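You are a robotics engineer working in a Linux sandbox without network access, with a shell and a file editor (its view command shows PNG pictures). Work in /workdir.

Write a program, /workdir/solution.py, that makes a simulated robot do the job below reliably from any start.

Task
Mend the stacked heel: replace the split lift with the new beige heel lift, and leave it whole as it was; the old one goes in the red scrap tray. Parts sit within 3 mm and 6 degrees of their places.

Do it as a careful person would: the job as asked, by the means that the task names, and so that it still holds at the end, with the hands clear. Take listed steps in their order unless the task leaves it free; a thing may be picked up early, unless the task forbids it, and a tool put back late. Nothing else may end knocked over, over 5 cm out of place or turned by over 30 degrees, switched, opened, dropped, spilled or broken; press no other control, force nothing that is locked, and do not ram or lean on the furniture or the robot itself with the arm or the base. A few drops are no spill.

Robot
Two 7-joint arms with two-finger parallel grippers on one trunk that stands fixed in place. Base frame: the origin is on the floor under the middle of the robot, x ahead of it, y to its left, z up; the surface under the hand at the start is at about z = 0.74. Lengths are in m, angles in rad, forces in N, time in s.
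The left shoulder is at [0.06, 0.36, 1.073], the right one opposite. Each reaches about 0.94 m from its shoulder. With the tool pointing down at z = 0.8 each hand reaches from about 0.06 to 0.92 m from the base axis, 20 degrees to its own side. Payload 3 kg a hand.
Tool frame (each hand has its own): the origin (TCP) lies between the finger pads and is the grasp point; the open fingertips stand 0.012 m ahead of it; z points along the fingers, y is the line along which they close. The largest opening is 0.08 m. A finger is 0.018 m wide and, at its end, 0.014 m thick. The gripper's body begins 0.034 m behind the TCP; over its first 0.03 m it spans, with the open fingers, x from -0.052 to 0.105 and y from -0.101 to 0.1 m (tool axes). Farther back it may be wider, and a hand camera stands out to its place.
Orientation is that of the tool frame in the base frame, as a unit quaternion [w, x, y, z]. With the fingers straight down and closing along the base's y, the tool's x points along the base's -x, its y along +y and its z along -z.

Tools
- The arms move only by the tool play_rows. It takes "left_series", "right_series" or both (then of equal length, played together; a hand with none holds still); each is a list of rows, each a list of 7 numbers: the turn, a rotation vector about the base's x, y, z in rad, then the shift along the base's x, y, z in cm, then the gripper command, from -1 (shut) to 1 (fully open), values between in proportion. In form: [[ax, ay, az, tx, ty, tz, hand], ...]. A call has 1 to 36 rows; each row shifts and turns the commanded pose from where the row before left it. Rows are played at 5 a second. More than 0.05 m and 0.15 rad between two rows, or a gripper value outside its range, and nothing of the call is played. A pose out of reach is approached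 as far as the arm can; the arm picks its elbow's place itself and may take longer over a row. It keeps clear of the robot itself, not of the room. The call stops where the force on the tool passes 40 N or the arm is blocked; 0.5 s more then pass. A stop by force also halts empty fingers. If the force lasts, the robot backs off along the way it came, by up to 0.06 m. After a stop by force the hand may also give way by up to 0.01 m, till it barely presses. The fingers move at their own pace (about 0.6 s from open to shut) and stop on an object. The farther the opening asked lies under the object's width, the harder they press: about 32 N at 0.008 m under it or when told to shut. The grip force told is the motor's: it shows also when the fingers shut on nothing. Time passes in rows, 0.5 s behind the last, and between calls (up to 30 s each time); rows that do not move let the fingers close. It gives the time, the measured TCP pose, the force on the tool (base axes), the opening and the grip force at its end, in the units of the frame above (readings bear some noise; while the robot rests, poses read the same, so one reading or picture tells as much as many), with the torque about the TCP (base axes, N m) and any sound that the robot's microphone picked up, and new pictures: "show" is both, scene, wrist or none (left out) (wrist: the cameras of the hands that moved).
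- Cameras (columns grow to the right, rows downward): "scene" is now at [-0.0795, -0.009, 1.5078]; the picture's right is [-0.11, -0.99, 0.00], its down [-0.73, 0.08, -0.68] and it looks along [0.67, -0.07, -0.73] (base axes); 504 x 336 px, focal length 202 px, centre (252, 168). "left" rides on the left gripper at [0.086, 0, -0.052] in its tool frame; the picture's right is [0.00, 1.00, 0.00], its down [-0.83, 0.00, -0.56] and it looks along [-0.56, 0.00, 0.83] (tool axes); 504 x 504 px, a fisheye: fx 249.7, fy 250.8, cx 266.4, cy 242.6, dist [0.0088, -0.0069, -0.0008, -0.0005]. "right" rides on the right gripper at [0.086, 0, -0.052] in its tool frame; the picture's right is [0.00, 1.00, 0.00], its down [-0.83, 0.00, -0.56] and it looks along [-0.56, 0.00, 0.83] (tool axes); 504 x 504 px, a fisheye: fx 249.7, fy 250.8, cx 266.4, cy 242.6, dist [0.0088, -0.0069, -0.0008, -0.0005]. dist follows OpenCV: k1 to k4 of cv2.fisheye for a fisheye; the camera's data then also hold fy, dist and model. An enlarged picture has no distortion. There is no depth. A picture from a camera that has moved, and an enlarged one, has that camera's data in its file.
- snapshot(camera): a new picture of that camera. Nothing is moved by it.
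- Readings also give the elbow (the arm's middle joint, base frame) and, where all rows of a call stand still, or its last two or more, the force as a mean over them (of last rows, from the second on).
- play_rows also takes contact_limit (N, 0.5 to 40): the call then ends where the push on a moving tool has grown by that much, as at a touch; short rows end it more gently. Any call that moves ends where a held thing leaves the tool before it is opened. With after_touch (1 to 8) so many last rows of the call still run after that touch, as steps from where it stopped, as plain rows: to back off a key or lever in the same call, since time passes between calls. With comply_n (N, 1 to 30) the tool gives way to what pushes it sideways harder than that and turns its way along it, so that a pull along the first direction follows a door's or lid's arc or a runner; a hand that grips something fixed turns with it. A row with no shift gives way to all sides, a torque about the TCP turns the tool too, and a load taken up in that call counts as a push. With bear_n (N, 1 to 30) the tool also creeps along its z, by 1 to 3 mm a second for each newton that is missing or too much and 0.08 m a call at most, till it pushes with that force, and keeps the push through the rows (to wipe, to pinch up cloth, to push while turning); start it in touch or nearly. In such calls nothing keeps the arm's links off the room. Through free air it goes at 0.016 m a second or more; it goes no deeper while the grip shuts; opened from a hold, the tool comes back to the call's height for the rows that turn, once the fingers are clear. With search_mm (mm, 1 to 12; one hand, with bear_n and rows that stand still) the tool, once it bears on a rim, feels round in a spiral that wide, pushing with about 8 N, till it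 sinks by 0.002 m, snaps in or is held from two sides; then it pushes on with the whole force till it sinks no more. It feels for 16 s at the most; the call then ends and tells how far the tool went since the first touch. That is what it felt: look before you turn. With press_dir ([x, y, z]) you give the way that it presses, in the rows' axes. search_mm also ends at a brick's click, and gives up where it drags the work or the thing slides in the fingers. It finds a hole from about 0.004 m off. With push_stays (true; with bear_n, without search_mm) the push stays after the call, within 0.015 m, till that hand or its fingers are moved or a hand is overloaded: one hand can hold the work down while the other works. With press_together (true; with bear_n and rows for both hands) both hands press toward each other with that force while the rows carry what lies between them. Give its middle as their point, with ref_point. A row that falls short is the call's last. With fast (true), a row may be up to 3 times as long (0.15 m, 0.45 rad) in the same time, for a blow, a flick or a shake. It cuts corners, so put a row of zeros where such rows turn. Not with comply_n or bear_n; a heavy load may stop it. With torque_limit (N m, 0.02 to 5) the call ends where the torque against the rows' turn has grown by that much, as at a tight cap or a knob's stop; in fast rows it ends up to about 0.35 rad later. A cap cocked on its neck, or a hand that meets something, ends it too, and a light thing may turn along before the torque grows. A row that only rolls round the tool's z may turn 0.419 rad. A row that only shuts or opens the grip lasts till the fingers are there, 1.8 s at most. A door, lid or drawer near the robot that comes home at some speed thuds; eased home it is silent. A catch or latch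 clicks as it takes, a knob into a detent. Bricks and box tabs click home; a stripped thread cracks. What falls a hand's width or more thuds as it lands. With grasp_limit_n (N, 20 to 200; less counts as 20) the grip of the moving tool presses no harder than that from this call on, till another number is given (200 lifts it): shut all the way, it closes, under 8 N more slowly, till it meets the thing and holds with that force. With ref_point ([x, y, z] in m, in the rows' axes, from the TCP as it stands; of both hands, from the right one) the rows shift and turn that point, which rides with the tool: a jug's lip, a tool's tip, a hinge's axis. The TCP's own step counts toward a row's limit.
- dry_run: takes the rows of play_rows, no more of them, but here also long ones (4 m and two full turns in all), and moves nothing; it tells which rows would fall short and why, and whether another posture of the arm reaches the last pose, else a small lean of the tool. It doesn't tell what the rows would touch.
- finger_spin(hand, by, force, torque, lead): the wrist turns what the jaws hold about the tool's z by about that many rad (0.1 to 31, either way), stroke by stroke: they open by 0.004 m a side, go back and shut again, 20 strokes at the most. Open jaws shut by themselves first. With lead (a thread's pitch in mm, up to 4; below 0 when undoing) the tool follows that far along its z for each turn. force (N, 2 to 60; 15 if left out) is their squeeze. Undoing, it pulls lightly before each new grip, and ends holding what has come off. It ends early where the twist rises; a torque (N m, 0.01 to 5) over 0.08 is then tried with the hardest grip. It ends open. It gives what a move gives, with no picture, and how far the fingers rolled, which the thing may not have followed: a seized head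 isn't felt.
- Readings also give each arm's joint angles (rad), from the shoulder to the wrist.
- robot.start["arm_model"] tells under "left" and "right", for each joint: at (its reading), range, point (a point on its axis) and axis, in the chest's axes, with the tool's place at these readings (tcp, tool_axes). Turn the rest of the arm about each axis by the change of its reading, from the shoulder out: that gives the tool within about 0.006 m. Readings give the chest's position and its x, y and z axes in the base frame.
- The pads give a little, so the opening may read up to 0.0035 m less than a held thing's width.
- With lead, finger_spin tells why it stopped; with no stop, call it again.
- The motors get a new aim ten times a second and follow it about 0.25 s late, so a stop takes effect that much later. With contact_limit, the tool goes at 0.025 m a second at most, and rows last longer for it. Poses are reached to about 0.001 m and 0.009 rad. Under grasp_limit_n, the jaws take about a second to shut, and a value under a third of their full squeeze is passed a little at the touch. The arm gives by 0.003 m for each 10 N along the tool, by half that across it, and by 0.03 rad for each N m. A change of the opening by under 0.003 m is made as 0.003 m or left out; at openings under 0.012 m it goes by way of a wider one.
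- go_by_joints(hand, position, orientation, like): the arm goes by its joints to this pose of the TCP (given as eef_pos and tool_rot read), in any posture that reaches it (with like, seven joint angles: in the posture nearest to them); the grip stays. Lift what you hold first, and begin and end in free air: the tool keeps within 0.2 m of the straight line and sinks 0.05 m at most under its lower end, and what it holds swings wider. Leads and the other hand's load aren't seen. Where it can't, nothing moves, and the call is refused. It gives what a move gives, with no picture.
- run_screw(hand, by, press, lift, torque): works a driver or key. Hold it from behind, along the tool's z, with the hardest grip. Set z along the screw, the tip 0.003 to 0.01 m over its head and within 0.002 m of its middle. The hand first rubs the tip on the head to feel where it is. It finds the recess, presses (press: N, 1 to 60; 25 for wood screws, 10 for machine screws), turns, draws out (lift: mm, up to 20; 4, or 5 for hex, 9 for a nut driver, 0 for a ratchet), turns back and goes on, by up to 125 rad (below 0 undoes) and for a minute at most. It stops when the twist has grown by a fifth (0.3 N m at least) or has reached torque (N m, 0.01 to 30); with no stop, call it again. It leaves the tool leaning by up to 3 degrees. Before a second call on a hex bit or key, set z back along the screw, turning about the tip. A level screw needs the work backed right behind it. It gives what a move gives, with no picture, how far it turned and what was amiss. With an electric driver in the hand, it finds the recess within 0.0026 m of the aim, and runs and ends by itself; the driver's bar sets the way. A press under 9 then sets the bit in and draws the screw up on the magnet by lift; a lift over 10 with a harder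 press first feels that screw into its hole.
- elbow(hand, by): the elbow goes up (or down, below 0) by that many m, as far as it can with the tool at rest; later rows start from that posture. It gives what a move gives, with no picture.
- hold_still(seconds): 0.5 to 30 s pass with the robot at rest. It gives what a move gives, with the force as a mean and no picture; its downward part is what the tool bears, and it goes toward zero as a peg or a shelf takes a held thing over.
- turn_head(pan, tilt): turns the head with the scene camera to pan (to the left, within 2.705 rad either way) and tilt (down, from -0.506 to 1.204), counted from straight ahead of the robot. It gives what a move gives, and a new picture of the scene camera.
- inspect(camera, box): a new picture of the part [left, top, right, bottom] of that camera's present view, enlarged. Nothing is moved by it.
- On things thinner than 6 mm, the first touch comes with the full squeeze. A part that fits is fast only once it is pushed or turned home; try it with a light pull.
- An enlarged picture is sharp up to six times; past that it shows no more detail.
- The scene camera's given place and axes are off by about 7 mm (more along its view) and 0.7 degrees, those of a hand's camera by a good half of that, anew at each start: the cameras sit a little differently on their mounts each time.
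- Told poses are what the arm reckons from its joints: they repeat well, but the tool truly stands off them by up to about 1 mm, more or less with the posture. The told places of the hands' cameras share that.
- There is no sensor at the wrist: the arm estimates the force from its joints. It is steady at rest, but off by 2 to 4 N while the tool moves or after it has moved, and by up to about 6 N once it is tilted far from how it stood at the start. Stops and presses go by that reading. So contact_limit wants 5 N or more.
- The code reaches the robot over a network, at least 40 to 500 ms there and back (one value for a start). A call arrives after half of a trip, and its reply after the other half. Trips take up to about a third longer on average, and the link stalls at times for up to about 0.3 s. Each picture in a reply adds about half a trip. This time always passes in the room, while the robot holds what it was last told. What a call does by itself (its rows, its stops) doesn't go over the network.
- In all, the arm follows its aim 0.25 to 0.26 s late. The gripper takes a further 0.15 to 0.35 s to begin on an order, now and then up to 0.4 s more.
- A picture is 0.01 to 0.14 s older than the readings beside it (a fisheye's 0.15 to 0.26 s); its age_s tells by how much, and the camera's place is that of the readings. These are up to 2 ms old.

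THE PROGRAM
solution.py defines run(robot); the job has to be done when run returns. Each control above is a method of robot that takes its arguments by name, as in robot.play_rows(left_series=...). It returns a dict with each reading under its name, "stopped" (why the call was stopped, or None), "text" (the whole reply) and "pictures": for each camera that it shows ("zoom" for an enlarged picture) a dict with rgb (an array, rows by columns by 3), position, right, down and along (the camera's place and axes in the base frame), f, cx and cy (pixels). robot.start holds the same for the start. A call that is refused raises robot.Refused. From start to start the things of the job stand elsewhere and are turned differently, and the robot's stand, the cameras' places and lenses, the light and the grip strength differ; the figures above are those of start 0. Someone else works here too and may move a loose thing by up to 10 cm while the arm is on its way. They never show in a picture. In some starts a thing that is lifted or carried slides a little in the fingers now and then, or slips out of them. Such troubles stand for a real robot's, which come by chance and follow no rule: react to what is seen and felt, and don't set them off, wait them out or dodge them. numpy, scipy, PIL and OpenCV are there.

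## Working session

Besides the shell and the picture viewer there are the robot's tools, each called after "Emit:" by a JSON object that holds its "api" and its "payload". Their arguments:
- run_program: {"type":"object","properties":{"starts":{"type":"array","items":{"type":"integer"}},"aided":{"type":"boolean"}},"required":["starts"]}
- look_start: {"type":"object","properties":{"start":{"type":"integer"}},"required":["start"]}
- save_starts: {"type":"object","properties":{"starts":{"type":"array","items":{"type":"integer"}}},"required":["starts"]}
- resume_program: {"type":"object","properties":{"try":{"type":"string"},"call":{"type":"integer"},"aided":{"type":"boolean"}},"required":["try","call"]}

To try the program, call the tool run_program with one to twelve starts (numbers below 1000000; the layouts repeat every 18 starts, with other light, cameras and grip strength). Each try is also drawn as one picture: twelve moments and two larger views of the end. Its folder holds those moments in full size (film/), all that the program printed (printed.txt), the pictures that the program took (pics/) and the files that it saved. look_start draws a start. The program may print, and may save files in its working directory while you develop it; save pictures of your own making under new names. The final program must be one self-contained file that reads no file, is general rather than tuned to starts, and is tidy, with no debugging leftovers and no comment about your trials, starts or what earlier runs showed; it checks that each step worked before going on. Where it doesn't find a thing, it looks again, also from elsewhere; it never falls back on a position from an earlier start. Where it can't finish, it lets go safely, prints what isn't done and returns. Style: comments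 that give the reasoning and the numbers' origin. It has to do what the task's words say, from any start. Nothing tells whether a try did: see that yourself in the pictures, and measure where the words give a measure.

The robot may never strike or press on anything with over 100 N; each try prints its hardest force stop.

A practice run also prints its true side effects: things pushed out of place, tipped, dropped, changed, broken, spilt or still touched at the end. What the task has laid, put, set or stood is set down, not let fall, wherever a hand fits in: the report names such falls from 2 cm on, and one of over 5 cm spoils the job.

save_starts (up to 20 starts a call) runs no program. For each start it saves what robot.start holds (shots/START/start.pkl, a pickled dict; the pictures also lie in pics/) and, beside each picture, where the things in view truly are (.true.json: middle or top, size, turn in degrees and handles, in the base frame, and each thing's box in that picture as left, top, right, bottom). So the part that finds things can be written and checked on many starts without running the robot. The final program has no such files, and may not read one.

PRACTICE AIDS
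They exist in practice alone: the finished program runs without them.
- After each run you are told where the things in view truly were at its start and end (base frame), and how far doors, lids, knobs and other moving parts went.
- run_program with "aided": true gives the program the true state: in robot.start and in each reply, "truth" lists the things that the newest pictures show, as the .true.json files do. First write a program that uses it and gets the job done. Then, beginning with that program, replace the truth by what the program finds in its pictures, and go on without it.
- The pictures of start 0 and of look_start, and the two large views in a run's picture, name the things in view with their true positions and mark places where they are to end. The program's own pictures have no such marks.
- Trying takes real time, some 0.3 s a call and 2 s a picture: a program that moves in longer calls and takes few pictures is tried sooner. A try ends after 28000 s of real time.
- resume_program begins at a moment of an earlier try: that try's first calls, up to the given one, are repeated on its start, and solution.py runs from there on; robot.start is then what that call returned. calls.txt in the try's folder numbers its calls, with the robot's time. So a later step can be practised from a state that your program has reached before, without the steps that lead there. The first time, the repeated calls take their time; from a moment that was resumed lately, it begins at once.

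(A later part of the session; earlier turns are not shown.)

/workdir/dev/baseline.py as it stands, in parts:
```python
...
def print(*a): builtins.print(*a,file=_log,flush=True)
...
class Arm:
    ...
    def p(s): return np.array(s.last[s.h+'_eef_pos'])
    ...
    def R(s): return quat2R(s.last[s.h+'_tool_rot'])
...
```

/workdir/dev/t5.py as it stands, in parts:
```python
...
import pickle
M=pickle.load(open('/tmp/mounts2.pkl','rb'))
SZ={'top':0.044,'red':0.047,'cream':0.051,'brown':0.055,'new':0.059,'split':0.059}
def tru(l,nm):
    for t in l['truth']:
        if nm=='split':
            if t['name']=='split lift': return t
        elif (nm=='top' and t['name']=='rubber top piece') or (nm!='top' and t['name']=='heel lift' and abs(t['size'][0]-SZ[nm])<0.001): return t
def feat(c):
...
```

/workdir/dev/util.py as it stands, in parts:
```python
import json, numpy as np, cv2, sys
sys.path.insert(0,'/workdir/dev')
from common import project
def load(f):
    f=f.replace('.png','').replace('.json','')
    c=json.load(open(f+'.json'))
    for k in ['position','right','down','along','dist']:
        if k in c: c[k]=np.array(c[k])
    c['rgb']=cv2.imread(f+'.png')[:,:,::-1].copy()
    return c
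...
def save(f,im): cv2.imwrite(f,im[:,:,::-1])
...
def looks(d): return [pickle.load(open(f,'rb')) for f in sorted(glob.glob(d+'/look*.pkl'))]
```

```bash
mkdir -p /workdir/src && cd /workdir && cat > src/a_head.py <<'EOF'
"""Mend a stacked heel: swap its split lift for the new beige one.

The heel is a stack of D-shaped plates on two pins, closed by a push-fit rubber top piece, and the split
lift is the lowest. The right arm takes the stack off plate by plate and parks the good plates on the
bench, lays the split lift in the scrap tray, threads the new lift and the parked plates on in their old
order and presses the top piece home. The left arm only gets out of the way.

Everything is found with the right hand's camera, whose mounting error is first worked out on the heel.
Lengths are in m, angles in rad, forces in N.
"""
from collections import namedtuple
from itertools import product

import cv2
import numpy as np
from scipy.optimize import least_squares
from scipy.spatial.transform import Rotation

# A plate is a half disc with straight sides that end at the flat breast. Its frame lies in the middle of
# its upper face, x toward the breast. Sizes are measured between the edges that the camera sees. The tint
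# is (log red/green, log green/blue, log brightness) less the bench's, so the camera's gain and cast cancel.
Part = namedtuple("Part", "name length width tint holes")
SPLIT = Part("split lift", 0.0583, 0.0564, (-0.02, -0.15, -0.35), True)
NEW = Part("new beige lift", 0.0583, 0.0564, (0.11, 0.14, -0.20), True)
BROWN = Part("brown lift", 0.0540, 0.0529, (0.13, -0.07, -0.50), True)
CREAM = Part("cream lift", 0.0502, 0.0492, (-0.05, -0.07, 0.05), True)
RED = Part("red lift", 0.0462, 0.0461, (0.41, -0.13, -0.65), True)
TOP = Part("rubber top piece", 0.0439, 0.0441, (-0.03, -0.16, -1.25), False)
OLD_STACK = (SPLIT, BROWN, CREAM, RED, TOP)  # from the seat upward
NEW_STACK = (NEW, BROWN, CREAM, RED, TOP)
THICK = 0.008
HOLE_X, HOLE_RADIUS = 0.0089, 0.00275

BENCH_Z = 0.74  # as given; a touch on the heel refines it
SEAT_HEIGHT, PIN_HEIGHT, HEEL_HEIGHT = 0.100, 0.137, 0.140  # over the bench, measured on the stand
TRAY_SIZE = (0.140, 0.110, 0.030)
TRAY_WALL, TRAY_FLOOR = 0.006, 0.004
LEAFLET_WIDTH, LEAFLET_HEIGHT, LEAFLET_DEPTH, LEAFLET_LEAN = 0.42, 0.265, 0.193, 0.47

SHOULDER = np.array([0.06, -0.36])
DOWN = np.diag([-1.0, 1.0, -1.0])  # fingers straight down, the camera on the robot's side
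UP = np.array([0.0, 0.0, 1.0])
FINGERTIP = 0.012  # ahead of the TCP
MAX_OPENING = 0.08


class Slipped(Exception):
    """The held part has left the fingers."""


class Stuck(Exception):
    """A step can't be done; the text says which."""


# ---------------------------------------------------------------- frames

def turn(vector):
    return Rotation.from_rotvec(vector).as_matrix()


def yawed(angle):
    return turn(angle * UP)


def turn_vector(matrix):
    return Rotation.from_matrix(matrix).as_rotvec()


def unit(vector):
    return vector / np.maximum(np.linalg.norm(vector, axis=-1, keepdims=True), 1e-12)


def wrapped(angle):
    return (angle + np.pi) % (2 * np.pi) - np.pi


def grid(*axes):
    return np.stack(np.meshgrid(*axes, indexing="ij"), -1).reshape(-1, len(axes))


class Pose:
    """A frame with origin p and axes R; pose @ x carries a pose or points out of it into its parent."""

    def __init__(self, p=(0, 0, 0), R=None):
        self.p = np.array(p, float)
        self.R = np.eye(3) if R is None else R

    def __matmul__(self, other):
        if isinstance(other, Pose):
            return Pose(self @ other.p, self.R @ other.R)
        return np.asarray(other) @ self.R.T + self.p

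    def local(self, points):
        return (np.asarray(points) - self.p) @ self.R

    def inverse(self):
        return Pose(-self.p @ self.R, self.R.T)

    def shifted(self, shift):
        return Pose(self.p + shift, self.R)

    def changed(self, by):
        """Shifted by by[:3] and turned by by[3:6], in its own axes."""
        return self @ Pose(by[:3], turn(by[3:6]))

    def at_height(self, z):
        return Pose([*self.p[:2], z], self.R)

    @property
    def yaw(self):
        return np.arctan2(self.R[1, 0] - self.R[0, 1], self.R[0, 0] + self.R[1, 1])

    @property
    def tilt(self):
        return np.arccos(np.clip(self.R[2, 2], -1, 1))


def level(place, yaw):
    return Pose(place, yawed(yaw))

EOF
cat > src/b_vision.py <<'EOF'

# ---------------------------------------------------------------- pictures

def blurred(image, sigma):
    return cv2.GaussianBlur(image, (0, 0), sigma)


def sampled(image, pixels):
    """The image's values at these (column, row) places; a pixel's middle lies at a half."""
    at = (pixels.reshape(len(pixels), -1, 2) - 0.5).astype(np.float32)
    values = cv2.remap(image, at[..., 0], at[..., 1], cv2.INTER_LINEAR, borderMode=cv2.BORDER_REPLICATE)
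    return values.reshape(pixels.shape[:-1] + image.shape[2:])


def tint_of(logs):
    red, green, blue = np.moveaxis(logs, -1, 0)
    return np.stack([red - green, green - blue, (red + green + blue) / 3], -1)


def edge_field(logs, sigma):
    """Edge directions as doubled angles, so that light-on-dark and dark-on-light count alike.

    The length saturates at 1 just over the contrast of the bench's speckle: a faint, true edge then weighs
    almost as much as a strong, foreign one, and the speckle averages out along an outline.
    """
    soft = blurred(logs, 0.5 * sigma)
    gx, gy = (cv2.Sobel(soft, -1, *order) * sigma / 8 for order in ((1, 0), (0, 1)))
    xx, yy, xy = (blurred((a * b).sum(2), sigma) for a, b in ((gx, gx), (gy, gy), (gx, gy)))
    return np.stack([xx - yy, 2 * xy], -1) / (xx + yy + 0.05 ** 2)[..., None]


def doubled(direction):
    x, y = np.moveaxis(unit(direction), -1, 0)
    return np.stack([x * x - y * y, 2 * x * y], -1)


class Picture:
    """A picture of the hand camera; mount is where that camera truly sits in its told frame."""

    def __init__(self, shot, mount):
        self.shot = shot
        # Logarithms make contrast the same in the hand's shadow as in full light; 10 counts tame the grain.
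        self.logs = np.log(shot["rgb"].astype(np.float32) + 10)
        axes = np.stack([shot["right"], shot["down"], shot["along"]], 1)
        self.told = Pose(shot["position"], turn(turn_vector(axes)))
        self.camera = self.told @ mount

    def pixels(self, points, camera=None):
        x, y, z = np.moveaxis((camera or self.camera).local(points), -1, 0)
        shot = self.shot
        if shot.get("model") == "fisheye":
            radius = np.maximum(np.hypot(x, y), 1e-9)
            angle = np.arctan2(radius, z)
            scale = angle * np.polyval([*shot["dist"][::-1], 1], angle ** 2) / radius
        else:
            scale = 1 / np.maximum(z, 1e-6)
        return np.stack([shot["cx"] + shot["f"] * x * scale,
                         shot["cy"] + shot.get("fy", shot["f"]) * y * scale], -1)

    def shows(self, points):
        """Whether points lie in the frame and in the lens's circle, which ends 1.15 rad off the axis."""
        pixels = self.pixels(points)
        in_frame = ((pixels > 3) & (pixels < np.array(self.logs.shape[1::-1]) - 3)).all(-1)
        return in_frame & (unit(self.camera.local(points))[..., 2] > np.cos(1.15))

    def shows_past_fingers(self, points):
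        """The fingertips begin 15 degrees below the camera's axis; 12 allows for its mounting."""
        local = self.camera.local(points)
        return self.shows(points) & (local[..., 1] < np.tan(np.radians(12)) * local[..., 2])

    def from_above(self, middle, half, step):
        """The level square round middle as seen from straight above (rows along x), and its points."""
        ticks = np.arange(-half, half, step)
        points = (middle + grid(ticks, ticks, [0.0])).reshape(len(ticks), len(ticks), 3)
        return sampled(self.logs, self.pixels(points)), points


# ---------------------------------------------------------------- the plates in a picture

UPPER, LOWER, HOLE = range(3)
Edges = namedtuple("Edges", "points normals kinds")


def outline(part, step):
    """Points round a plate's upper face and their outward normals."""
    radius, breast = part.width / 2, part.length / 2
    centre = radius - breast
    angles = np.linspace(0.5 * np.pi, 1.5 * np.pi, int(np.pi * radius / step) + 1)[1:-1]
    rim = [(centre + radius * np.cos(a), radius * np.sin(a), np.cos(a), np.sin(a)) for a in angles]
    rim += [(x, side * radius, 0, side) for x in np.arange(centre, breast - 0.001, step) for side in (1, -1)]
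    rim += [(breast, y, 1, 0) for y in np.linspace(0.002 - radius, radius - 0.002, int(part.width / step))]
    rim = np.array(rim)
    flat = np.zeros((len(rim), 1))
    return np.hstack([rim[:, :2], flat]), np.hstack([rim[:, 2:], flat])


def edges_of(part, step, holes):
    points, normals = outline(part, step)
    groups = [(points, normals, UPPER), (points - THICK * UP, normals, LOWER)]
    if holes and part.holes:
        angles = np.arange(0, 2 * np.pi, step / 0.004)
        spokes = np.stack([np.cos(angles), np.sin(angles), 0 * angles], 1)
        groups += [(HOLE_RADIUS * spokes + [x, 0, 0], -spokes, HOLE) for x in (-HOLE_X, HOLE_X)]
    return Edges(np.vstack([g[0] for g in groups]), np.vstack([g[1] for g in groups]),
                 np.concatenate([np.full(len(g[0]), g[2]) for g in groups]))


def edges_in_view(part, edges, eye):
    """Which edge points show from eye (in the part's frame; several eyes give several rows).

    A lower edge shows where its wall faces the eye. There the top piece's upper edge is black on black.
    """
    facing = (unit(eye[..., None, :] - edges.points) * edges.normals).sum(-1)
    upper = facing < 0.03 if part is TOP else np.ones_like(facing, bool)
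    return np.where(edges.kinds == LOWER, facing > 0.12, upper)


def likeness(tints, part):
    """From 0 to 1, how well tints (less the bench's) suit a part. Shade darkens, so only too bright counts."""
    off = tints - np.float32(part.tint)
    return np.exp(-0.5 * ((off[..., 0] / 0.13) ** 2 + (off[..., 1] / 0.11) ** 2
                          + (np.maximum(off[..., 2], 0) / 0.25) ** 2))


def spot_plates(picture, part, bench_tint, middle, half, count=4):
    """Level poses, best first, at which something in the square round middle looks like the part."""
    step = 0.0015  # fine enough for the holes, coarse enough to forgive a slanting plate
    logs, points = picture.from_above(middle, half, step)
    field = edge_field(logs, 1.3)
    brightness = logs.mean(2)
    dots = np.clip((blurred(brightness, 3) - blurred(brightness, 0.8)) / 0.12, 0, 1)
    dots = cv2.dilate(dots, np.ones((3, 3)))
    rim, normals = outline(part, step)
    reach = int(np.hypot(part.length, part.width) / 2 / step) + 2
    scores = []
    yaws = np.radians(np.arange(0, 360, 10))
    for yaw in yaws:
        kernel = np.zeros((2 * reach + 1, 2 * reach + 1, 2), np.float32)
        cells = np.round(rim @ yawed(yaw).T / step).astype(int) + reach
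        np.add.at(kernel, (cells[:, 0], cells[:, 1]), doubled((normals @ yawed(yaw).T)[:, 1::-1]) / len(rim))
        score = sum(cv2.filter2D(field[..., k], -1, kernel[..., k]) for k in range(2))
        if part.holes:
            to_hole = np.round(yawed(yaw)[:2, 0] * HOLE_X / step).astype(int)
            score += 0.25 * np.minimum(np.roll(dots, to_hole, (0, 1)), np.roll(dots, -to_hole, (0, 1)))
        scores.append(score)
    face = blurred(likeness(tint_of(blurred(logs, 1.5)) - bench_tint, part), 0.25 * part.width / step)
    best = np.max(scores, 0) * np.sqrt(face) * picture.shows_past_fingers(points)
    peaks = np.argwhere((best == cv2.dilate(best, np.ones((15, 15)))) & (best > 0.12))
    peaks = sorted(map(tuple, peaks), key=lambda cell: -best[cell])[:count]
    return [level(points[cell], yaws[np.argmax([s[cell] for s in scores])]) for cell in peaks]


def rough_fit(picture, part, bench_tint, guess, spread, holes=True):
    """The pose near guess whose outline best follows the picture's edges, by breeding random poses.

    spread holds the standard deviations of the guess: three shifts and three turns, in its own axes.
    A picture hardly tells distance, so the third shift runs along the line of sight.
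    """
    random = np.random.default_rng(0)
    edges = edges_of(part, 0.004, holes)
    tangents = np.cross(UP, edges.normals)
    eye = guess.local(picture.camera.p)
    slide = np.array([[1, 0, 0], [0, 1, 0], eye / eye[2]])
    per_mm = 0.001 * picture.shot["f"] / picture.camera.local(guess.p)[2]
    like = likeness(tint_of(blurred(picture.logs, 0.4 * per_mm)) - bench_tint, part).astype(np.float32)

    def merit(changes, field):
        axes, shifts = turn(changes[:, 3:]), changes[:, :3] @ slide

        def pixels(points):
            return picture.pixels(guess @ (points @ axes.transpose(0, 2, 1) + shifts[:, None]))

        at = pixels(edges.points)
        along = doubled(pixels(edges.points + 1e-3 * tangents) - at)
        seen = edges_in_view(part, edges, np.einsum("nij,ni->nj", axes, eye - shifts))
        fit = (-(sampled(field, at) * along).sum(-1) * seen).sum(1) / seen.sum(1)
        inside = sampled(like, pixels((edges.points - 0.002 * edges.normals)[edges.kinds != HOLE])).mean(1)
        return fit * (0.3 + inside) - 0.003 * ((changes / spread) ** 2).sum(1)

    changes = random.normal(size=(2500, 6)) * spread
    for blur_mm, rounds, jitter in ((1.2, 3, 0.25), (0.6, 3, 0.12), (0.3, 3, 0.05)):
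        field = edge_field(picture.logs, max(1.0, blur_mm * per_mm))
        for _ in range(rounds):
            best = changes[np.argsort(-merit(changes, field))[:60]]
            young = np.repeat(best, 10, 0)
            changes = np.vstack([best, young + random.normal(size=young.shape) * spread * jitter])
    return guess.changed([*(best[0, :3] @ slide), *best[0, 3:]])


class Match:
    """A plate's model edges, paired with the sharpest nearby edges of one picture."""

    def __init__(self, picture, part, pose, reach_px, holes=True):
        edges = edges_of(part, 0.0018, holes)
        keep = edges_in_view(part, edges, pose.local(picture.camera.p)) & picture.shows(pose @ edges.points)
        points, normals, kinds = (values[keep] for values in edges)
        at = picture.pixels(pose @ points)
        along = unit(picture.pixels(pose @ (points + 1e-4 * np.cross(UP, normals))) - at)
        across = along[:, ::-1] * [1, -1]
        steps = np.arange(-reach_px - 1.5, reach_px + 1.6, 0.5)
        patch = (at[:, None, None] + steps[:, None, None] * across[:, None, None]
                 + np.arange(-3, 4, 1.5)[:, None] * along[:, None, None])
        # The slope is taken in counts, where blur is even-sided, and scaled by the brightness round it.
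        profile = sampled(blurred(np.exp(picture.logs), 1.0), patch).mean(2)
        slope = np.linalg.norm((profile[:, 2:] - profile[:, :-2]) / profile.mean(1, keepdims=True), axis=2)
        before, peak, after = slope[:, :-2], slope[:, 1:-1], slope[:, 2:]
        steps = steps[2:-2]
        merit = np.sqrt(peak) * np.exp(-0.5 * (steps / reach_px) ** 2) * (peak >= before) * (peak > after)
        pick = np.arange(len(at)), merit.argmax(1)
        bend = np.minimum(before[pick] - 2 * peak[pick] + after[pick], -1e-6)
        offset = steps[pick[1]] + 0.25 * (before[pick] - after[pick]) / bend
        found = (merit[pick] > 0) & (peak[pick] > 0.015)
        self.picture, self.expected = picture, max(len(at), len(keep) / 3)
        self.points, self.across = points[found], across[found]
        self.outward = (normals * (kinds != HOLE)[:, None])[found]
        self.targets = (at + offset[:, None] * across)[found]

    def misses(self, pose, swell=0.0, camera=None):
        """How far, in pixels, each edge lies from the model's, when the outline is swell wider."""
        at = self.picture.pixels(pose @ (self.points + swell * self.outward), camera)
        return ((at - self.targets) * self.across).sum(1)

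    def share(self, pose, swell=0.0):
        return np.sum(np.abs(self.misses(pose, swell)) < 1.0) / self.expected


# Neighbouring edge points share their errors, so each counts as if it were off by several pixels.
EDGE_WEIGHT = 0.25
# Blur, shadow and rounded corners move a whole outline in or out by about this much.
SWELL = 0.00025


def soft(misses):
    """Residuals whose squares follow the Cauchy loss, so that foreign edges lose their pull."""
    return EDGE_WEIGHT * np.sign(misses) * np.sqrt(0.5 * np.log1p(misses ** 2 / 0.5))


def fine_fit(pictures, part, start, guess, spread, holes=True):
    """The pose that best fits the edges in the pictures and the guess, and the share of edges it meets."""
    first = guess.inverse() @ start
    scale = np.array([*spread, SWELL])
    state = np.array([*first.p, *turn_vector(first.R), 0.0]) / scale
    for reach_px in (5, 3.5, 2.5, 2):
        matches = [Match(picture, part, guess.changed(state * scale), reach_px, holes) for picture in pictures]

        def residuals(x):
            pose = guess.changed(x * scale)
            return np.concatenate([x, *(soft(m.misses(pose, x[6] * SWELL)) for m in matches)])

        state = least_squares(residuals, state, max_nfev=20).x
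    pose = guess.changed(state * scale)
    return pose, min(match.share(pose, state[6] * SWELL) for match in matches)


def fit_plate(picture, part, bench_tint, guess, spread, holes=True):
    start = rough_fit(picture, part, bench_tint, guess, np.array(spread), holes)
    return fine_fit([picture], part, start, guess, spread, holes)


def face_tint(picture, part, pose):
    face = pose @ (0.3 * part.width * grid(np.linspace(-1, 1, 9), np.linspace(-1, 1, 9), [0.0]))
    return np.median(tint_of(sampled(picture.logs, picture.pixels(face))), 0)

EOF
cat > dev/tv.py <<'EOF'
import sys,pickle,time,glob; sys.path.insert(0,'/workdir/dev')
from util import looks,save
exec(open('/workdir/src/a_head.py').read()+open('/workdir/src/b_vision.py').read())
M=pickle.load(open('/tmp/mounts2.pkl','rb'))
PARTS=dict(top=TOP,red=RED,cream=CREAM,brown=BROWN,new=NEW,split=SPLIT)
SZ={'top':0.044,'red':0.047,'cream':0.051,'brown':0.055,'new':0.059,'split':0.059}
def tru(l,nm):
    for t in l['truth']:
        if nm=='split':
            if t['name']=='split lift': return t
        elif (nm=='top' and t['name']=='rubber top piece') or (nm!='top' and t['name']=='heel lift' and abs(t['size'][0]-SZ[nm])<0.001): return t
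def tpose(t): return level(np.array(t['centre'])+0.004*UP,np.radians(t['yaw']))
def setup(d):
    L=looks(d); m=Pose().changed(M[d])
    H=np.array([t['centre'] for t in L[0]['truth']+L[1]['truth']+L[2]['truth'] if t['name']=='rubber top piece'][0])
    logs,_=Picture(L[0]['pic'],m).from_above(np.array([H[0]-0.16,H[1]-0.12,0.74]),0.1,0.004)
    return L,m,H,np.median(tint_of(logs).reshape(-1,3),0)
def draw(pic,part,pose,holes=True):
    m=Match(pic,part,pose,2,holes); im=pic.shot['rgb'].copy(); im=(255*(im/255)**0.6).astype(np.uint8)
    e=edges_of(part,0.0018,holes); k=edges_in_view(part,e,pose.local(pic.camera.p))
    for u,v in pic.pixels(pose@e.points[k]): cv2.circle(im,(int(u),int(v)),1,(255,0,255),-1)
    for (u,v),r in zip(pic.pixels(pose@m.points),m.misses(pose)):
        if abs(r)<1.3: cv2.circle(im,(int(u),int(v)),1,(0,255,0),-1)
    return im
if __name__=='__main__':
    rng=np.random.default_rng(1)
    for d in M:
        L,m,H,bt=setup(d); out=[]
        for l in L:
            tg=l['tag'].split(); holes=True; mm=m
            if tg[0] in('near','far'): nm='top'; sp=[.007,.007,.007,.005,.005,.1]; mm=Pose()
            elif tg[0] in('pre','after'): nm=tg[1]; sp=[.001,.001,.0002,.004,.004,.02]; holes=False
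            elif tg[0] in('low','high'): nm=tg[1]; sp=[.003,.003,.0003,.005,.005,.12]
            elif tg[0]=='held': nm=tg[1]; sp=[.003,.001,.0005,.01,.05,.04]
            else: continue
            t=tru(l,nm)
            if t is None: continue
            T=tpose(t); pic=Picture(l['pic'],mm)
            if np.linalg.norm(T.p[:2]-np.array(l['P'])[:2])>0.02: continue
            g=T.changed(rng.normal(size=6)*sp*np.array([0.7,0.7,0,0,0,0.7])*(1 if mm is m else [0,0,0,0,0,1]))
            t0=time.time(); P,q=fit_plate(pic,PARTS[nm],bt,g,sp,holes)
            if mm is not m: P=(pic.told@m)@pic.told.inverse()@P
            out.append('%s %s %.1f° q%.2f'%(l['tag'],np.round((P.p-T.p)*1e3,1),np.degrees(wrapped(P.yaw-T.yaw)),q))
        print(d,'%.1fs'%(time.time()-t0),'; '.join(out))
EOF
python3 dev/tv.py
```

```text
runs/008_start1 0.2s far [-2.6  0.7  2.4] 1.2° q0.77; near [-1.2  0.6  0.4] 1.1° q0.61; near [-2.5  2.8  1.2] 1.0° q0.70; near [ 0.3  0.9 -1. ] 1.0° q0.92; pre top [-1.3 -0.9  0. ] 0.2° q0.52; pre red [-1.2  0.6 -0.2] 0.7° q0.65; pre cream [-1.1  0.3 -0.1] 0.0° q0.70; pre brown [-2.   0.5 -0.1] 0.2° q0.62; pre split [-1.2  0.8 -0.1] 0.4° q0.73; high new [-1.   0.5  0. ] -0.3° q0.85; low new [-1.3  0.5 -0.1] 0.1° q0.80; held new [-0.9  0.9 -0.1] 0.2° q0.77; after new [-1.7  0.6 -0. ] -0.5° q0.69; low brown [-1.5  0.7 -0. ] 0.2° q0.88; held brown [-1.2  0.8 -0.2] 0.8° q0.73; after brown [-1.5 -0.2 -0. ] -1.1° q0.70; low cream [-1.6  0.8 -0. ] 0.2° q0.91; held cream [-0.7  0.2 -0. ] -0.3° q0.68; after cream [-1.5  0.2 -0.1] 0.7° q0.78; low red [-1.1  0.4 -0. ] 0.8° q0.93; held red [-1.6  0.1 -0.4] -0.4° q0.64; after red [-1.8  0.6 -0. ] 0.4° q0.78; low top [-1.2  0.2 -0.1] -0.0° q1.00; held top [-1.3  0.2  0. ] -0.0° q0.66; after top [-0.3  0.7 -0.1] -0.4° q0.93
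runs/009_start0 0.3s far [-0.6 -0.  -2.3] 2.2° q0.72; near [ 0.8  1.6 -1. ] 0.8° q0.98; near [-0.8  1.3  1.3] 1.3° q0.73; near [ 1.7 -0.1 -0.5] 0.9° q0.99; pre top [ 1.4 -0.3  0.1] 0.9° q0.93; pre red [0.9 0.1 0. ] -0.1° q0.64; pre cream [ 0.7 -0.2  0. ] 1.0° q0.85; pre brown [ 0.7  0.  -0. ] 0.7° q0.87; pre split [ 0.8 -0.6 -0. ] 0.7° q0.85; high new [0.8 0.1 0. ] 0.4° q0.94; low new [ 0.9  0.2 -0. ] 1.2° q0.83
runs/009_start2 0.3s far [-0.7  0.8 -0.1] 0.2° q0.72; near [-0.3  2.3 -1.5] 0.2° q0.98; near [ 0.3 -1.3 -1.3] 0.2° q0.99; near [ 1.1  0.3 -1.2] -0.2° q0.99; pre top [-0.4  0.3 -0. ] -0.3° q0.41; pre red [-1.3  0.6 -0.1] 0.1° q0.69; pre cream [-0.8 -0.2 -0.1] 0.2° q0.88; pre brown [-0.8  0.5 -0.1] -0.2° q0.79; pre split [-0.9  0.3 -0.1] -0.1° q0.86
runs/009_start4 0.3s far [0.6 0.1 0.1] 0.1° q0.97; near [-0.6  1.8 -0.6] 0.1° q1.00; near [-0.2 -0.4 -0.5] 0.5° q1.00; near [-0.   0.5 -0.8] 0.3° q0.99; pre top [-0.2  0.6 -0.1] -0.0° q1.00; pre red [-0.4  0.5 -0. ] 0.1° q0.72; pre cream [-0.7  0.1 -0.1] 0.8° q0.72; pre brown [-1.4 -1.3 -0.1] -0.2° q0.76; pre split [-0.7  0.3 -0. ] -0.1° q0.79; high new [-1.4  0.2  0. ] -0.1° q0.80; low new [-1.3  0.2 -0. ] 0.2° q0.80
runs/009_start7 0.3s far [-2.4 -1.4  5.5] 0.7° q0.89; near [ 0.5  0.2 -0.5] 0.6° q0.96; near [-0.9  0.6  2. ] 1.2° q0.77; near [-2.4 -2.2  1.5] 0.2° q0.66; pre top [ 0.3  0.1 -0. ] 1.0° q0.51; pre red [-0.4 -1.  -0.1] -1.3° q0.50; pre cream [-0.1 -1.1 -0. ] 0.8° q0.60; pre brown [ 0.6 -0.8  0. ] 0.8° q0.80; pre split [ 0.6 -0.9  0. ] -0.2° q0.67; high new [ 0.3 -1.2  0. ] 0.3° q0.87; low new [ 0.2 -1.  -0. ] 0.6° q0.89; high new [ 1.1 -1.   0. ] 1.2° q0.80; high new [ 0.6 -1.2 -0. ] 1.4° q0.77; low new [ 0.9 -1.   0. ] 1.0° q0.76; held new [ 1.3 -1.2 -0.1] 0.5° q0.73; after new [-1.1 -1.1 -0. ] -0.2° q0.48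; low brown [ 0.7 -2.2 -0. ] 0.8° q0.90; held brown [ 0.5 -1.3 -0.1] 1.3° q0.59; after brown [ 0.3 -1.8 -0. ] 1.3° q0.77; low cream [ 1.3 -0.4 -0. ] 1.0° q0.94
runs/009_start9 0.3s far [0.3 1.1 0.8] 0.1° q0.66; near [ 0.6  2.9 -0.8] -0.1° q0.93; near [-0.1  2.3  0.2] -0.2° q0.82; near [ 2.8  1.1 -1.5] -0.3° q1.00; pre top [0.3 0.8 0.1] 0.2° q0.65; pre red [-0.3  1.4 -0.1] 0.2° q0.67; pre cream [ 0.1  1.1 -0.1] -1.7° q0.52; pre brown [-0.2  1.3 -0.1] -0.4° q0.56; pre split [0.5 1.2 0. ] 0.5° q0.50; high new [ 1.7  0.5 -0. ] -0.3° q0.90
runs/009_start11 0.3s far [-0.8  1.4 -1.2] 0.5° q0.96; near [-0.7  2.5 -0.5] 0.3° q1.00; near [ 0.2 -0.2 -1.1] 0.6° q0.98; near [ 1.   0.9 -0.8] 0.7° q1.00; pre top [ 0.5  0.6 -0. ] 0.7° q0.96; pre red [-1.1  0.7 -0.1] 0.0° q0.72; pre cream [-0.8  0.3 -0.1] 0.5° q0.62; pre brown [-0.1  0.8 -0. ] 0.6° q0.77; pre split [-0.3  1.  -0. ] -1.6° q0.61; high new [-0.7  0.9  0. ] 0.2° q0.94; low new [-0.8  0.6 -0.1] 0.4° q0.87
runs/009_start12 0.3s far [-0.4 -0.6 -3.5] -10.2° q0.48; near [ 0.6  0.3 -0.6] -0.0° q0.96; near [-1.2  0.8  1.8] 0.7° q0.79; near [ 1.9 -1.3 -0.6] 0.7° q0.93; pre top [-0.6  0.   0. ] -1.0° q0.54; pre red [-0.8 -0.7 -0.1] 0.6° q0.62; pre cream [-0.3 -1.3 -0. ] -0.7° q0.65; pre brown [-0.1 -1.2  0. ] -0.2° q0.56; pre split [ 0.  -0.6 -0. ] -1.1° q0.64; high new [ 0.6 -2.   0. ] 0.7° q0.69; low new [ 0.4 -2.1 -0. ] 0.4° q0.80; held new [ 0.6 -0.7 -0. ] -0.5° q0.67; after new [-1.2 -1.1 -0. ] -1.7° q0.28; low brown [-0.7 -1.2 -0.1] 0.3° q0.88; held brown [ 0.3 -0.7 -0.3] 0.3° q0.65; after brown [ 0.7 -1.6  0.1] 0.4° q0.82; low cream [-0.2 -1.1 -0. ] 0.0° q0.85
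runs/009_start14 0.3s far [-2.4  0.1  3.2] -4.6° q0.59; near [-0.   1.3 -0.8] -0.5° q1.00; near [ 0.8 -1.7 -1. ] -0.6° q0.99; near [ 1.  -0.5 -0.9] -0.7° q0.99; pre top [-1.1  0.4  0.1] 0.0° q0.32; pre red [-0.8 -0.1 -0. ] 0.1° q0.72; pre cream [-0.1 -0.3 -0.1] -0.6° q0.77; pre brown [-0.7 -1.  -0.1] -0.2° q0.76; pre split [ 0.  -0.3 -0.1] -0.5° q0.73; high new [-0.4  0.2  0. ] -0.8° q0.87; low new [-0.4  0.2 -0. ] 0.1° q0.91; held new [ 0.1 -0.2 -0.1] -0.4° q0.74; after new [-0.1 -0.3 -0. ] -0.4° q0.81; low brown [-0.5 -0.3 -0. ] 0.2° q0.94; held brown [ 0.3 -0.5 -0. ] -0.5° q0.69; after brown [-0.7 -0.9 -0. ] -1.0° q0.75; low cream [-0.1 -0.6 -0. ] -0.8° q0.93; held cream [-0.6 -0.3 -0.1] -0.7° q0.83; after cream [-0.8 -0.7 -0. ] -1.1° q0.87; low red [ 0.2 -0.4 -0. ] -0.3° q0.93; held red [-0.8 -0.5 -0.2] 0.8° q0.56; after red [-1.  -0.8 -0. ] -0.2° q0.85; low top [-0.   0.1 -0.1] -0.2° q1.00; held top [ 0.2 -0.3 -0.1] 0.7° q0.72; after top [ 0.6 -0.5 -0. ] 0.5° q0.87
```

```bash
cd /workdir && ls src dev && cat > dev/tv2.py <<'EOF'
from tv import *
ims=[]
for d,tags in (('runs/009_start14',['far','pre top','pre brown','held red']),('runs/009_start12',['far','pre top','after new','pre brown']),('runs/009_start7',['far','near','pre red','after new'])):
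    L,m,H,bt=setup(d)
    for tag in tags:
        l=[l for l in L if l['tag']==tag][-1]; tg=tag.split(); holes=True; mm=m
        if tg[0] in('near','far'): nm='top'; sp=[.007,.007,.007,.005,.005,.1]; mm=Pose()
        elif tg[0] in('pre','after'): nm=tg[1]; sp=[.001,.001,.0002,.004,.004,.02]; holes=False
        else: nm=tg[1]; sp=[.003,.001,.0005,.01,.05,.04]
        T=tpose(tru(l,nm)); pic=Picture(l['pic'],mm)
        P,q=fit_plate(pic,PARTS[nm],bt,T,sp,holes)
        im=draw(pic,PARTS[nm],P,holes); u,v=pic.pixels(P@np.array([0,0,-0.004])).astype(int); u=np.clip(u,190,314); v=np.clip(v,190,314)
        im=im[v-190:v+190,u-190:u+190].copy(); cv2.putText(im,'%s %.2f'%(tag,q),(3,14),0,0.5,(0,255,255)); ims.append(im)
save('/tmp/m.png',np.vstack([np.hstack(ims[k:k+4]) for k in (0,4,8)]))
EOF
cd dev && python3 tv2.py
```

```text
dev:
baseline.py
common.py
fit0.py
mont.py
t1.py
t2.py
t3.py
t4.py
t5.py
tv.py
util.py

src:
a_head.py
b_vision.pyTraceback (most recent call last):
  File "/workdir/dev/tv2.py", line 4, in <module>
    L,m,H,bt=setup(d)
             ~~~~~^^^
  File "/workdir/dev/tv.py", line 15, in setup
    H=np.array([t['centre'] for t in L[0]['truth']+L[1]['truth']+L[2]['truth'] if t['name']=='rubber top piece'][0])
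                                     ~^^^
IndexError: list index out of range
```

View /tmp/m.png

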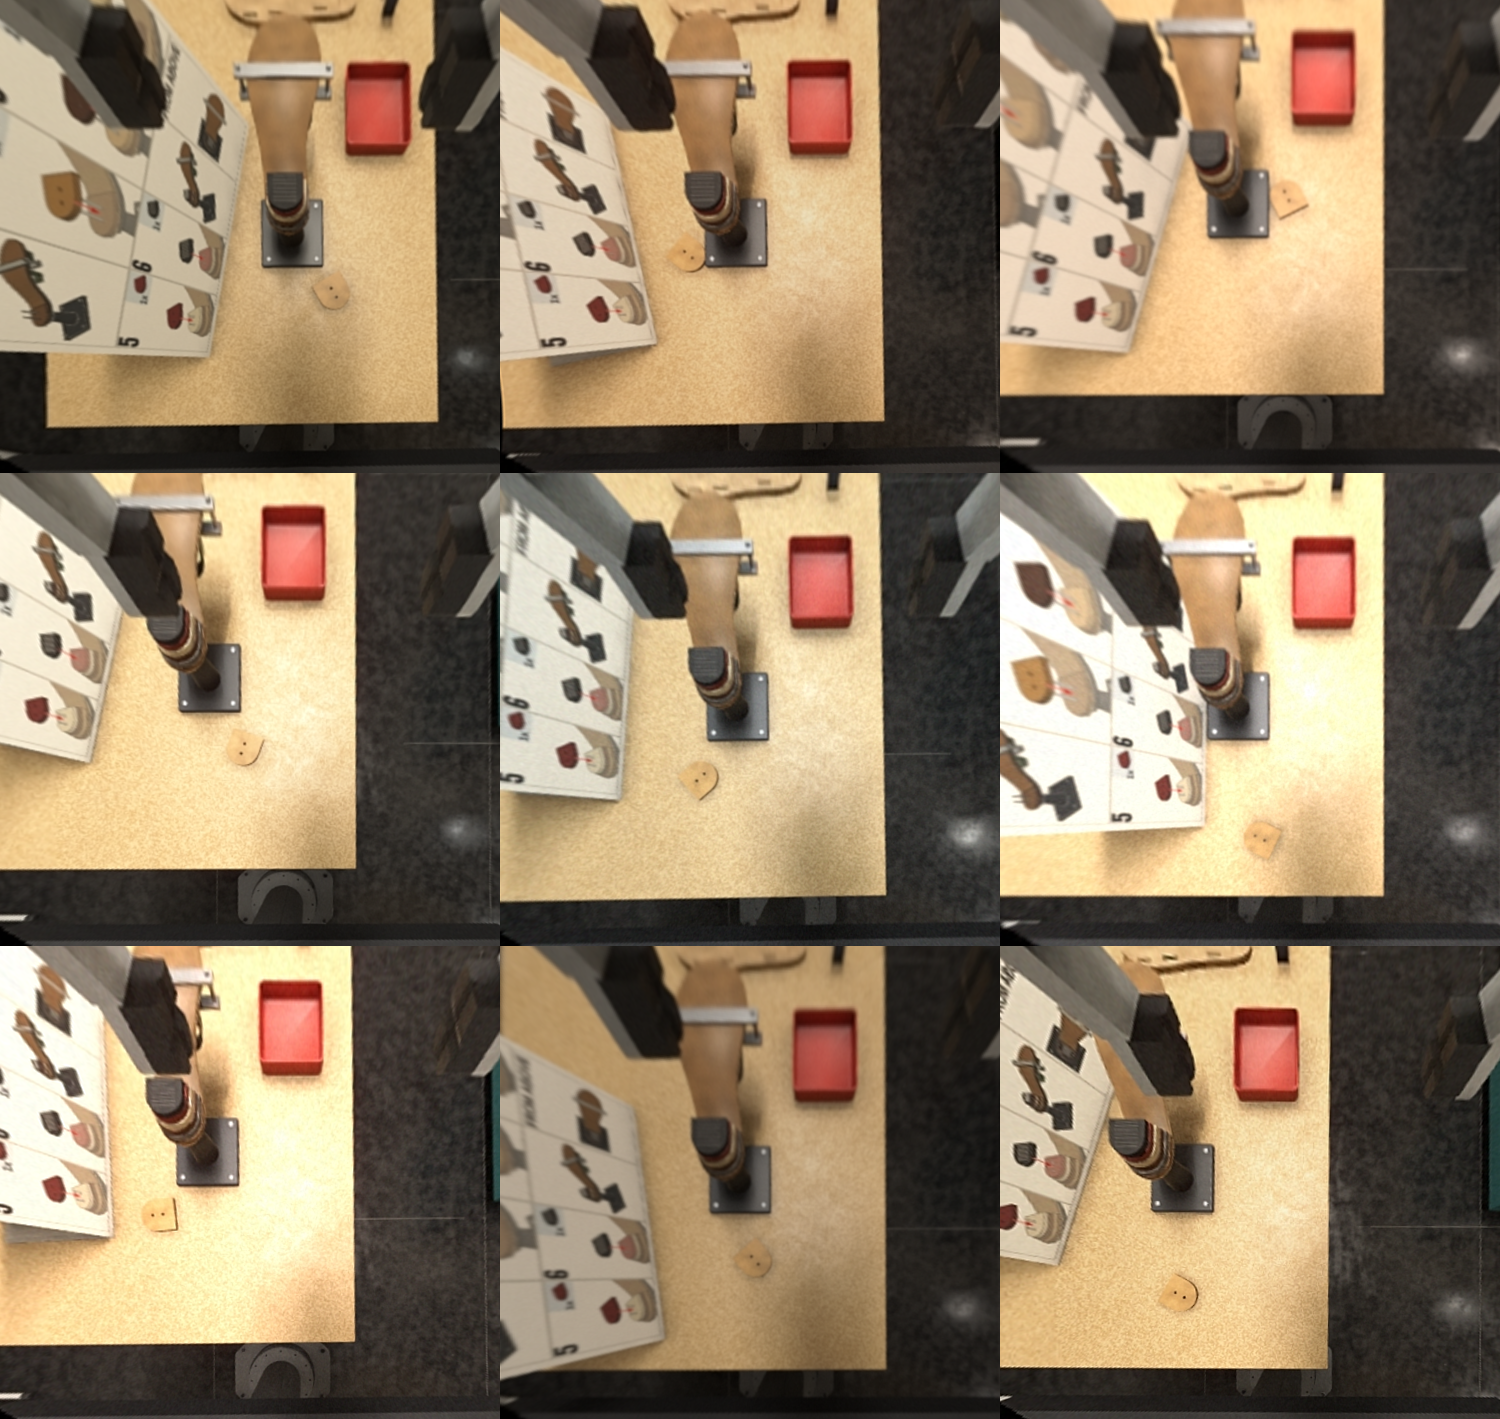

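```bash
cd /workdir && python3 dev/tv2.py && echo ok
```

```text
ok
```

View /tmp/m.png

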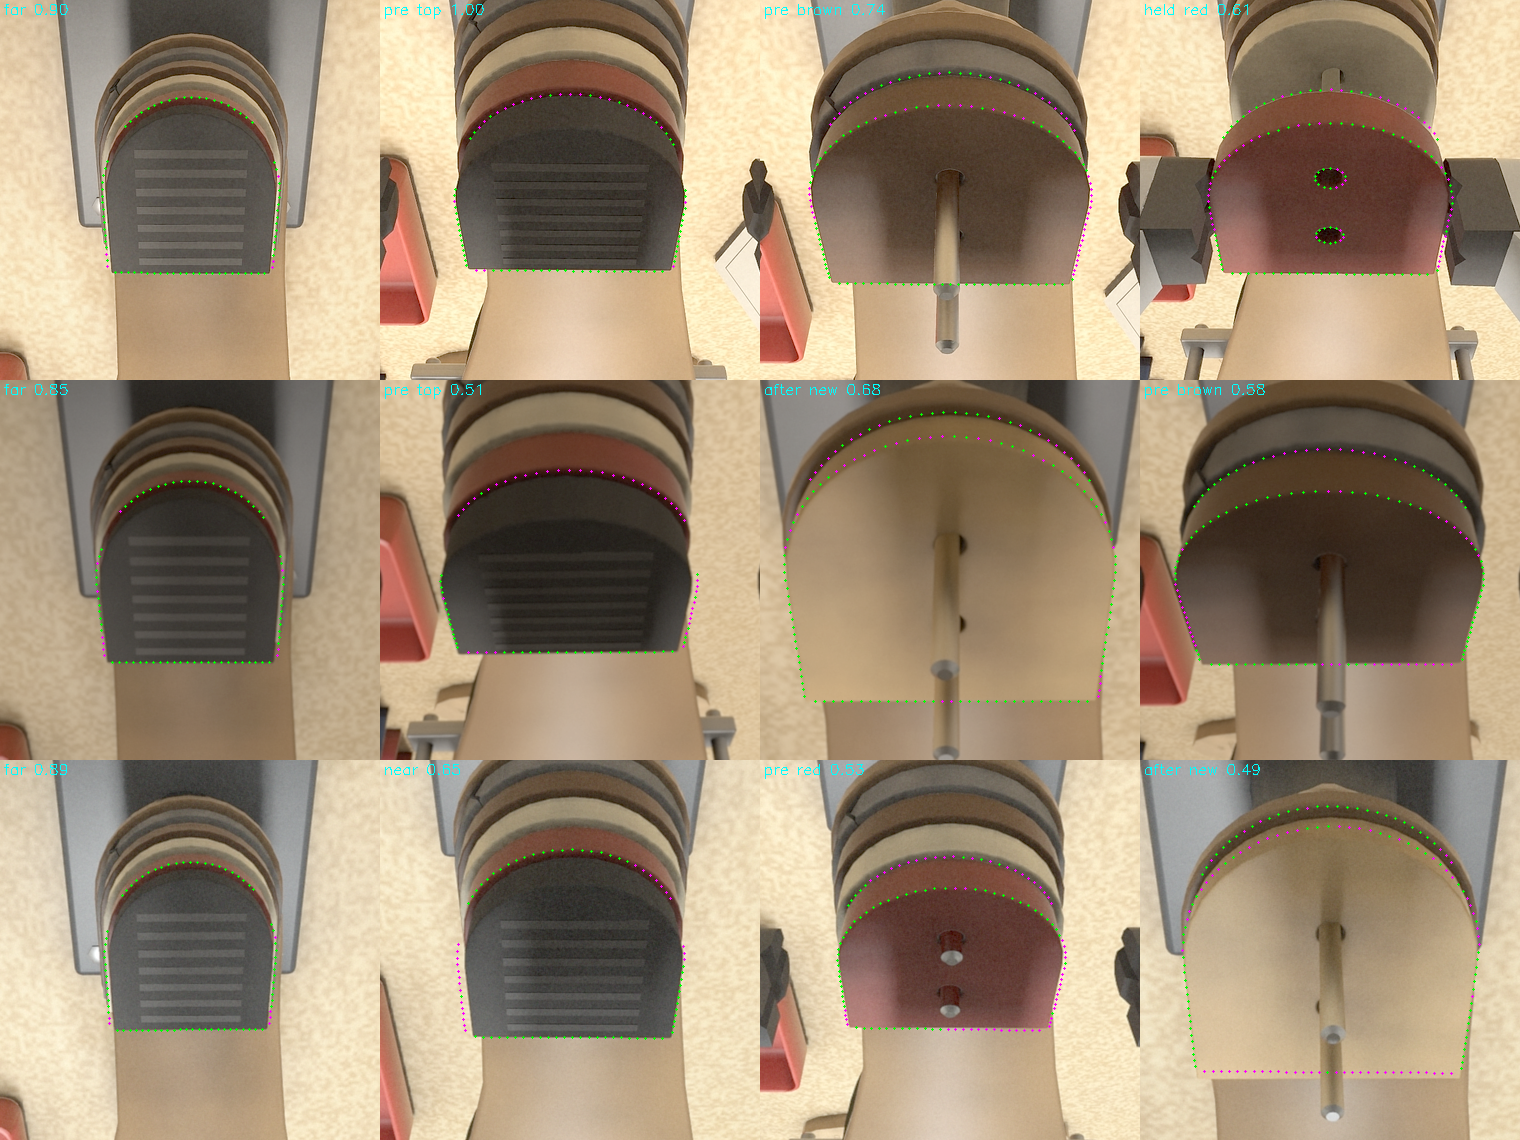

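```bash
cd /workdir && cat > dev/tv3.py <<'EOF'
from tv import *
import matplotlib; matplotlib.use('Agg'); import matplotlib.pyplot as plt
EOF
python3 -c "import matplotlib" ; cat > dev/tv3.py <<'EOF'
from tv import *
# average top-down picture of each part in its own frame
acc={}
for d in M:
    L,m,H,bt=setup(d)
    for l in L:
        tg=l['tag'].split()
        if tg[0] not in('low','high'): continue
        nm=tg[1]; t=tru(l,nm)
        if t is None or np.linalg.norm(np.array(t['centre'][:2])-np.array(l['P'])[:2])>0.02: continue
        pic=Picture(l['pic'],m); P,q=fit_plate(pic,PARTS[nm],bt,tpose(t),[.003,.003,.002,.01,.01,.1])
        tk=np.arange(-0.036,0.036,0.0001); pts=(P@grid(tk,tk,[0.0])).reshape(len(tk),len(tk),3)
        lg=sampled(pic.logs,pic.pixels(pts)); g=blurred(lg,1.0)
        mag=np.sqrt((cv2.Sobel(g,-1,1,0)**2+cv2.Sobel(g,-1,0,1)**2).sum(2))
        if tg[0]=='low': acc.setdefault(nm,[]).append(np.minimum(mag,0.5))
ims=[]
for nm in ('new','brown','red','top'):
    a=np.mean(acc[nm],0); im=np.repeat((np.clip(a/0.35,0,1)*255).astype(np.uint8)[...,None],3,2)
    for x,y,_ in outline(PARTS[nm],0.002)[0]: cv2.circle(im,(int(round(y*1e4+360)),int(round(x*1e4+360))),1,(255,0,0),-1)
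    ims.append(im)
save('/tmp/m.png',np.vstack([np.hstack(ims[:2]),np.hstack(ims[2:])]))
EOF
python3 dev/tv3.py
```

```text
Traceback (most recent call last):
  File "<string>", line 1, in <module>
    import matplotlib
ModuleNotFoundError: No module named 'matplotlib'
```

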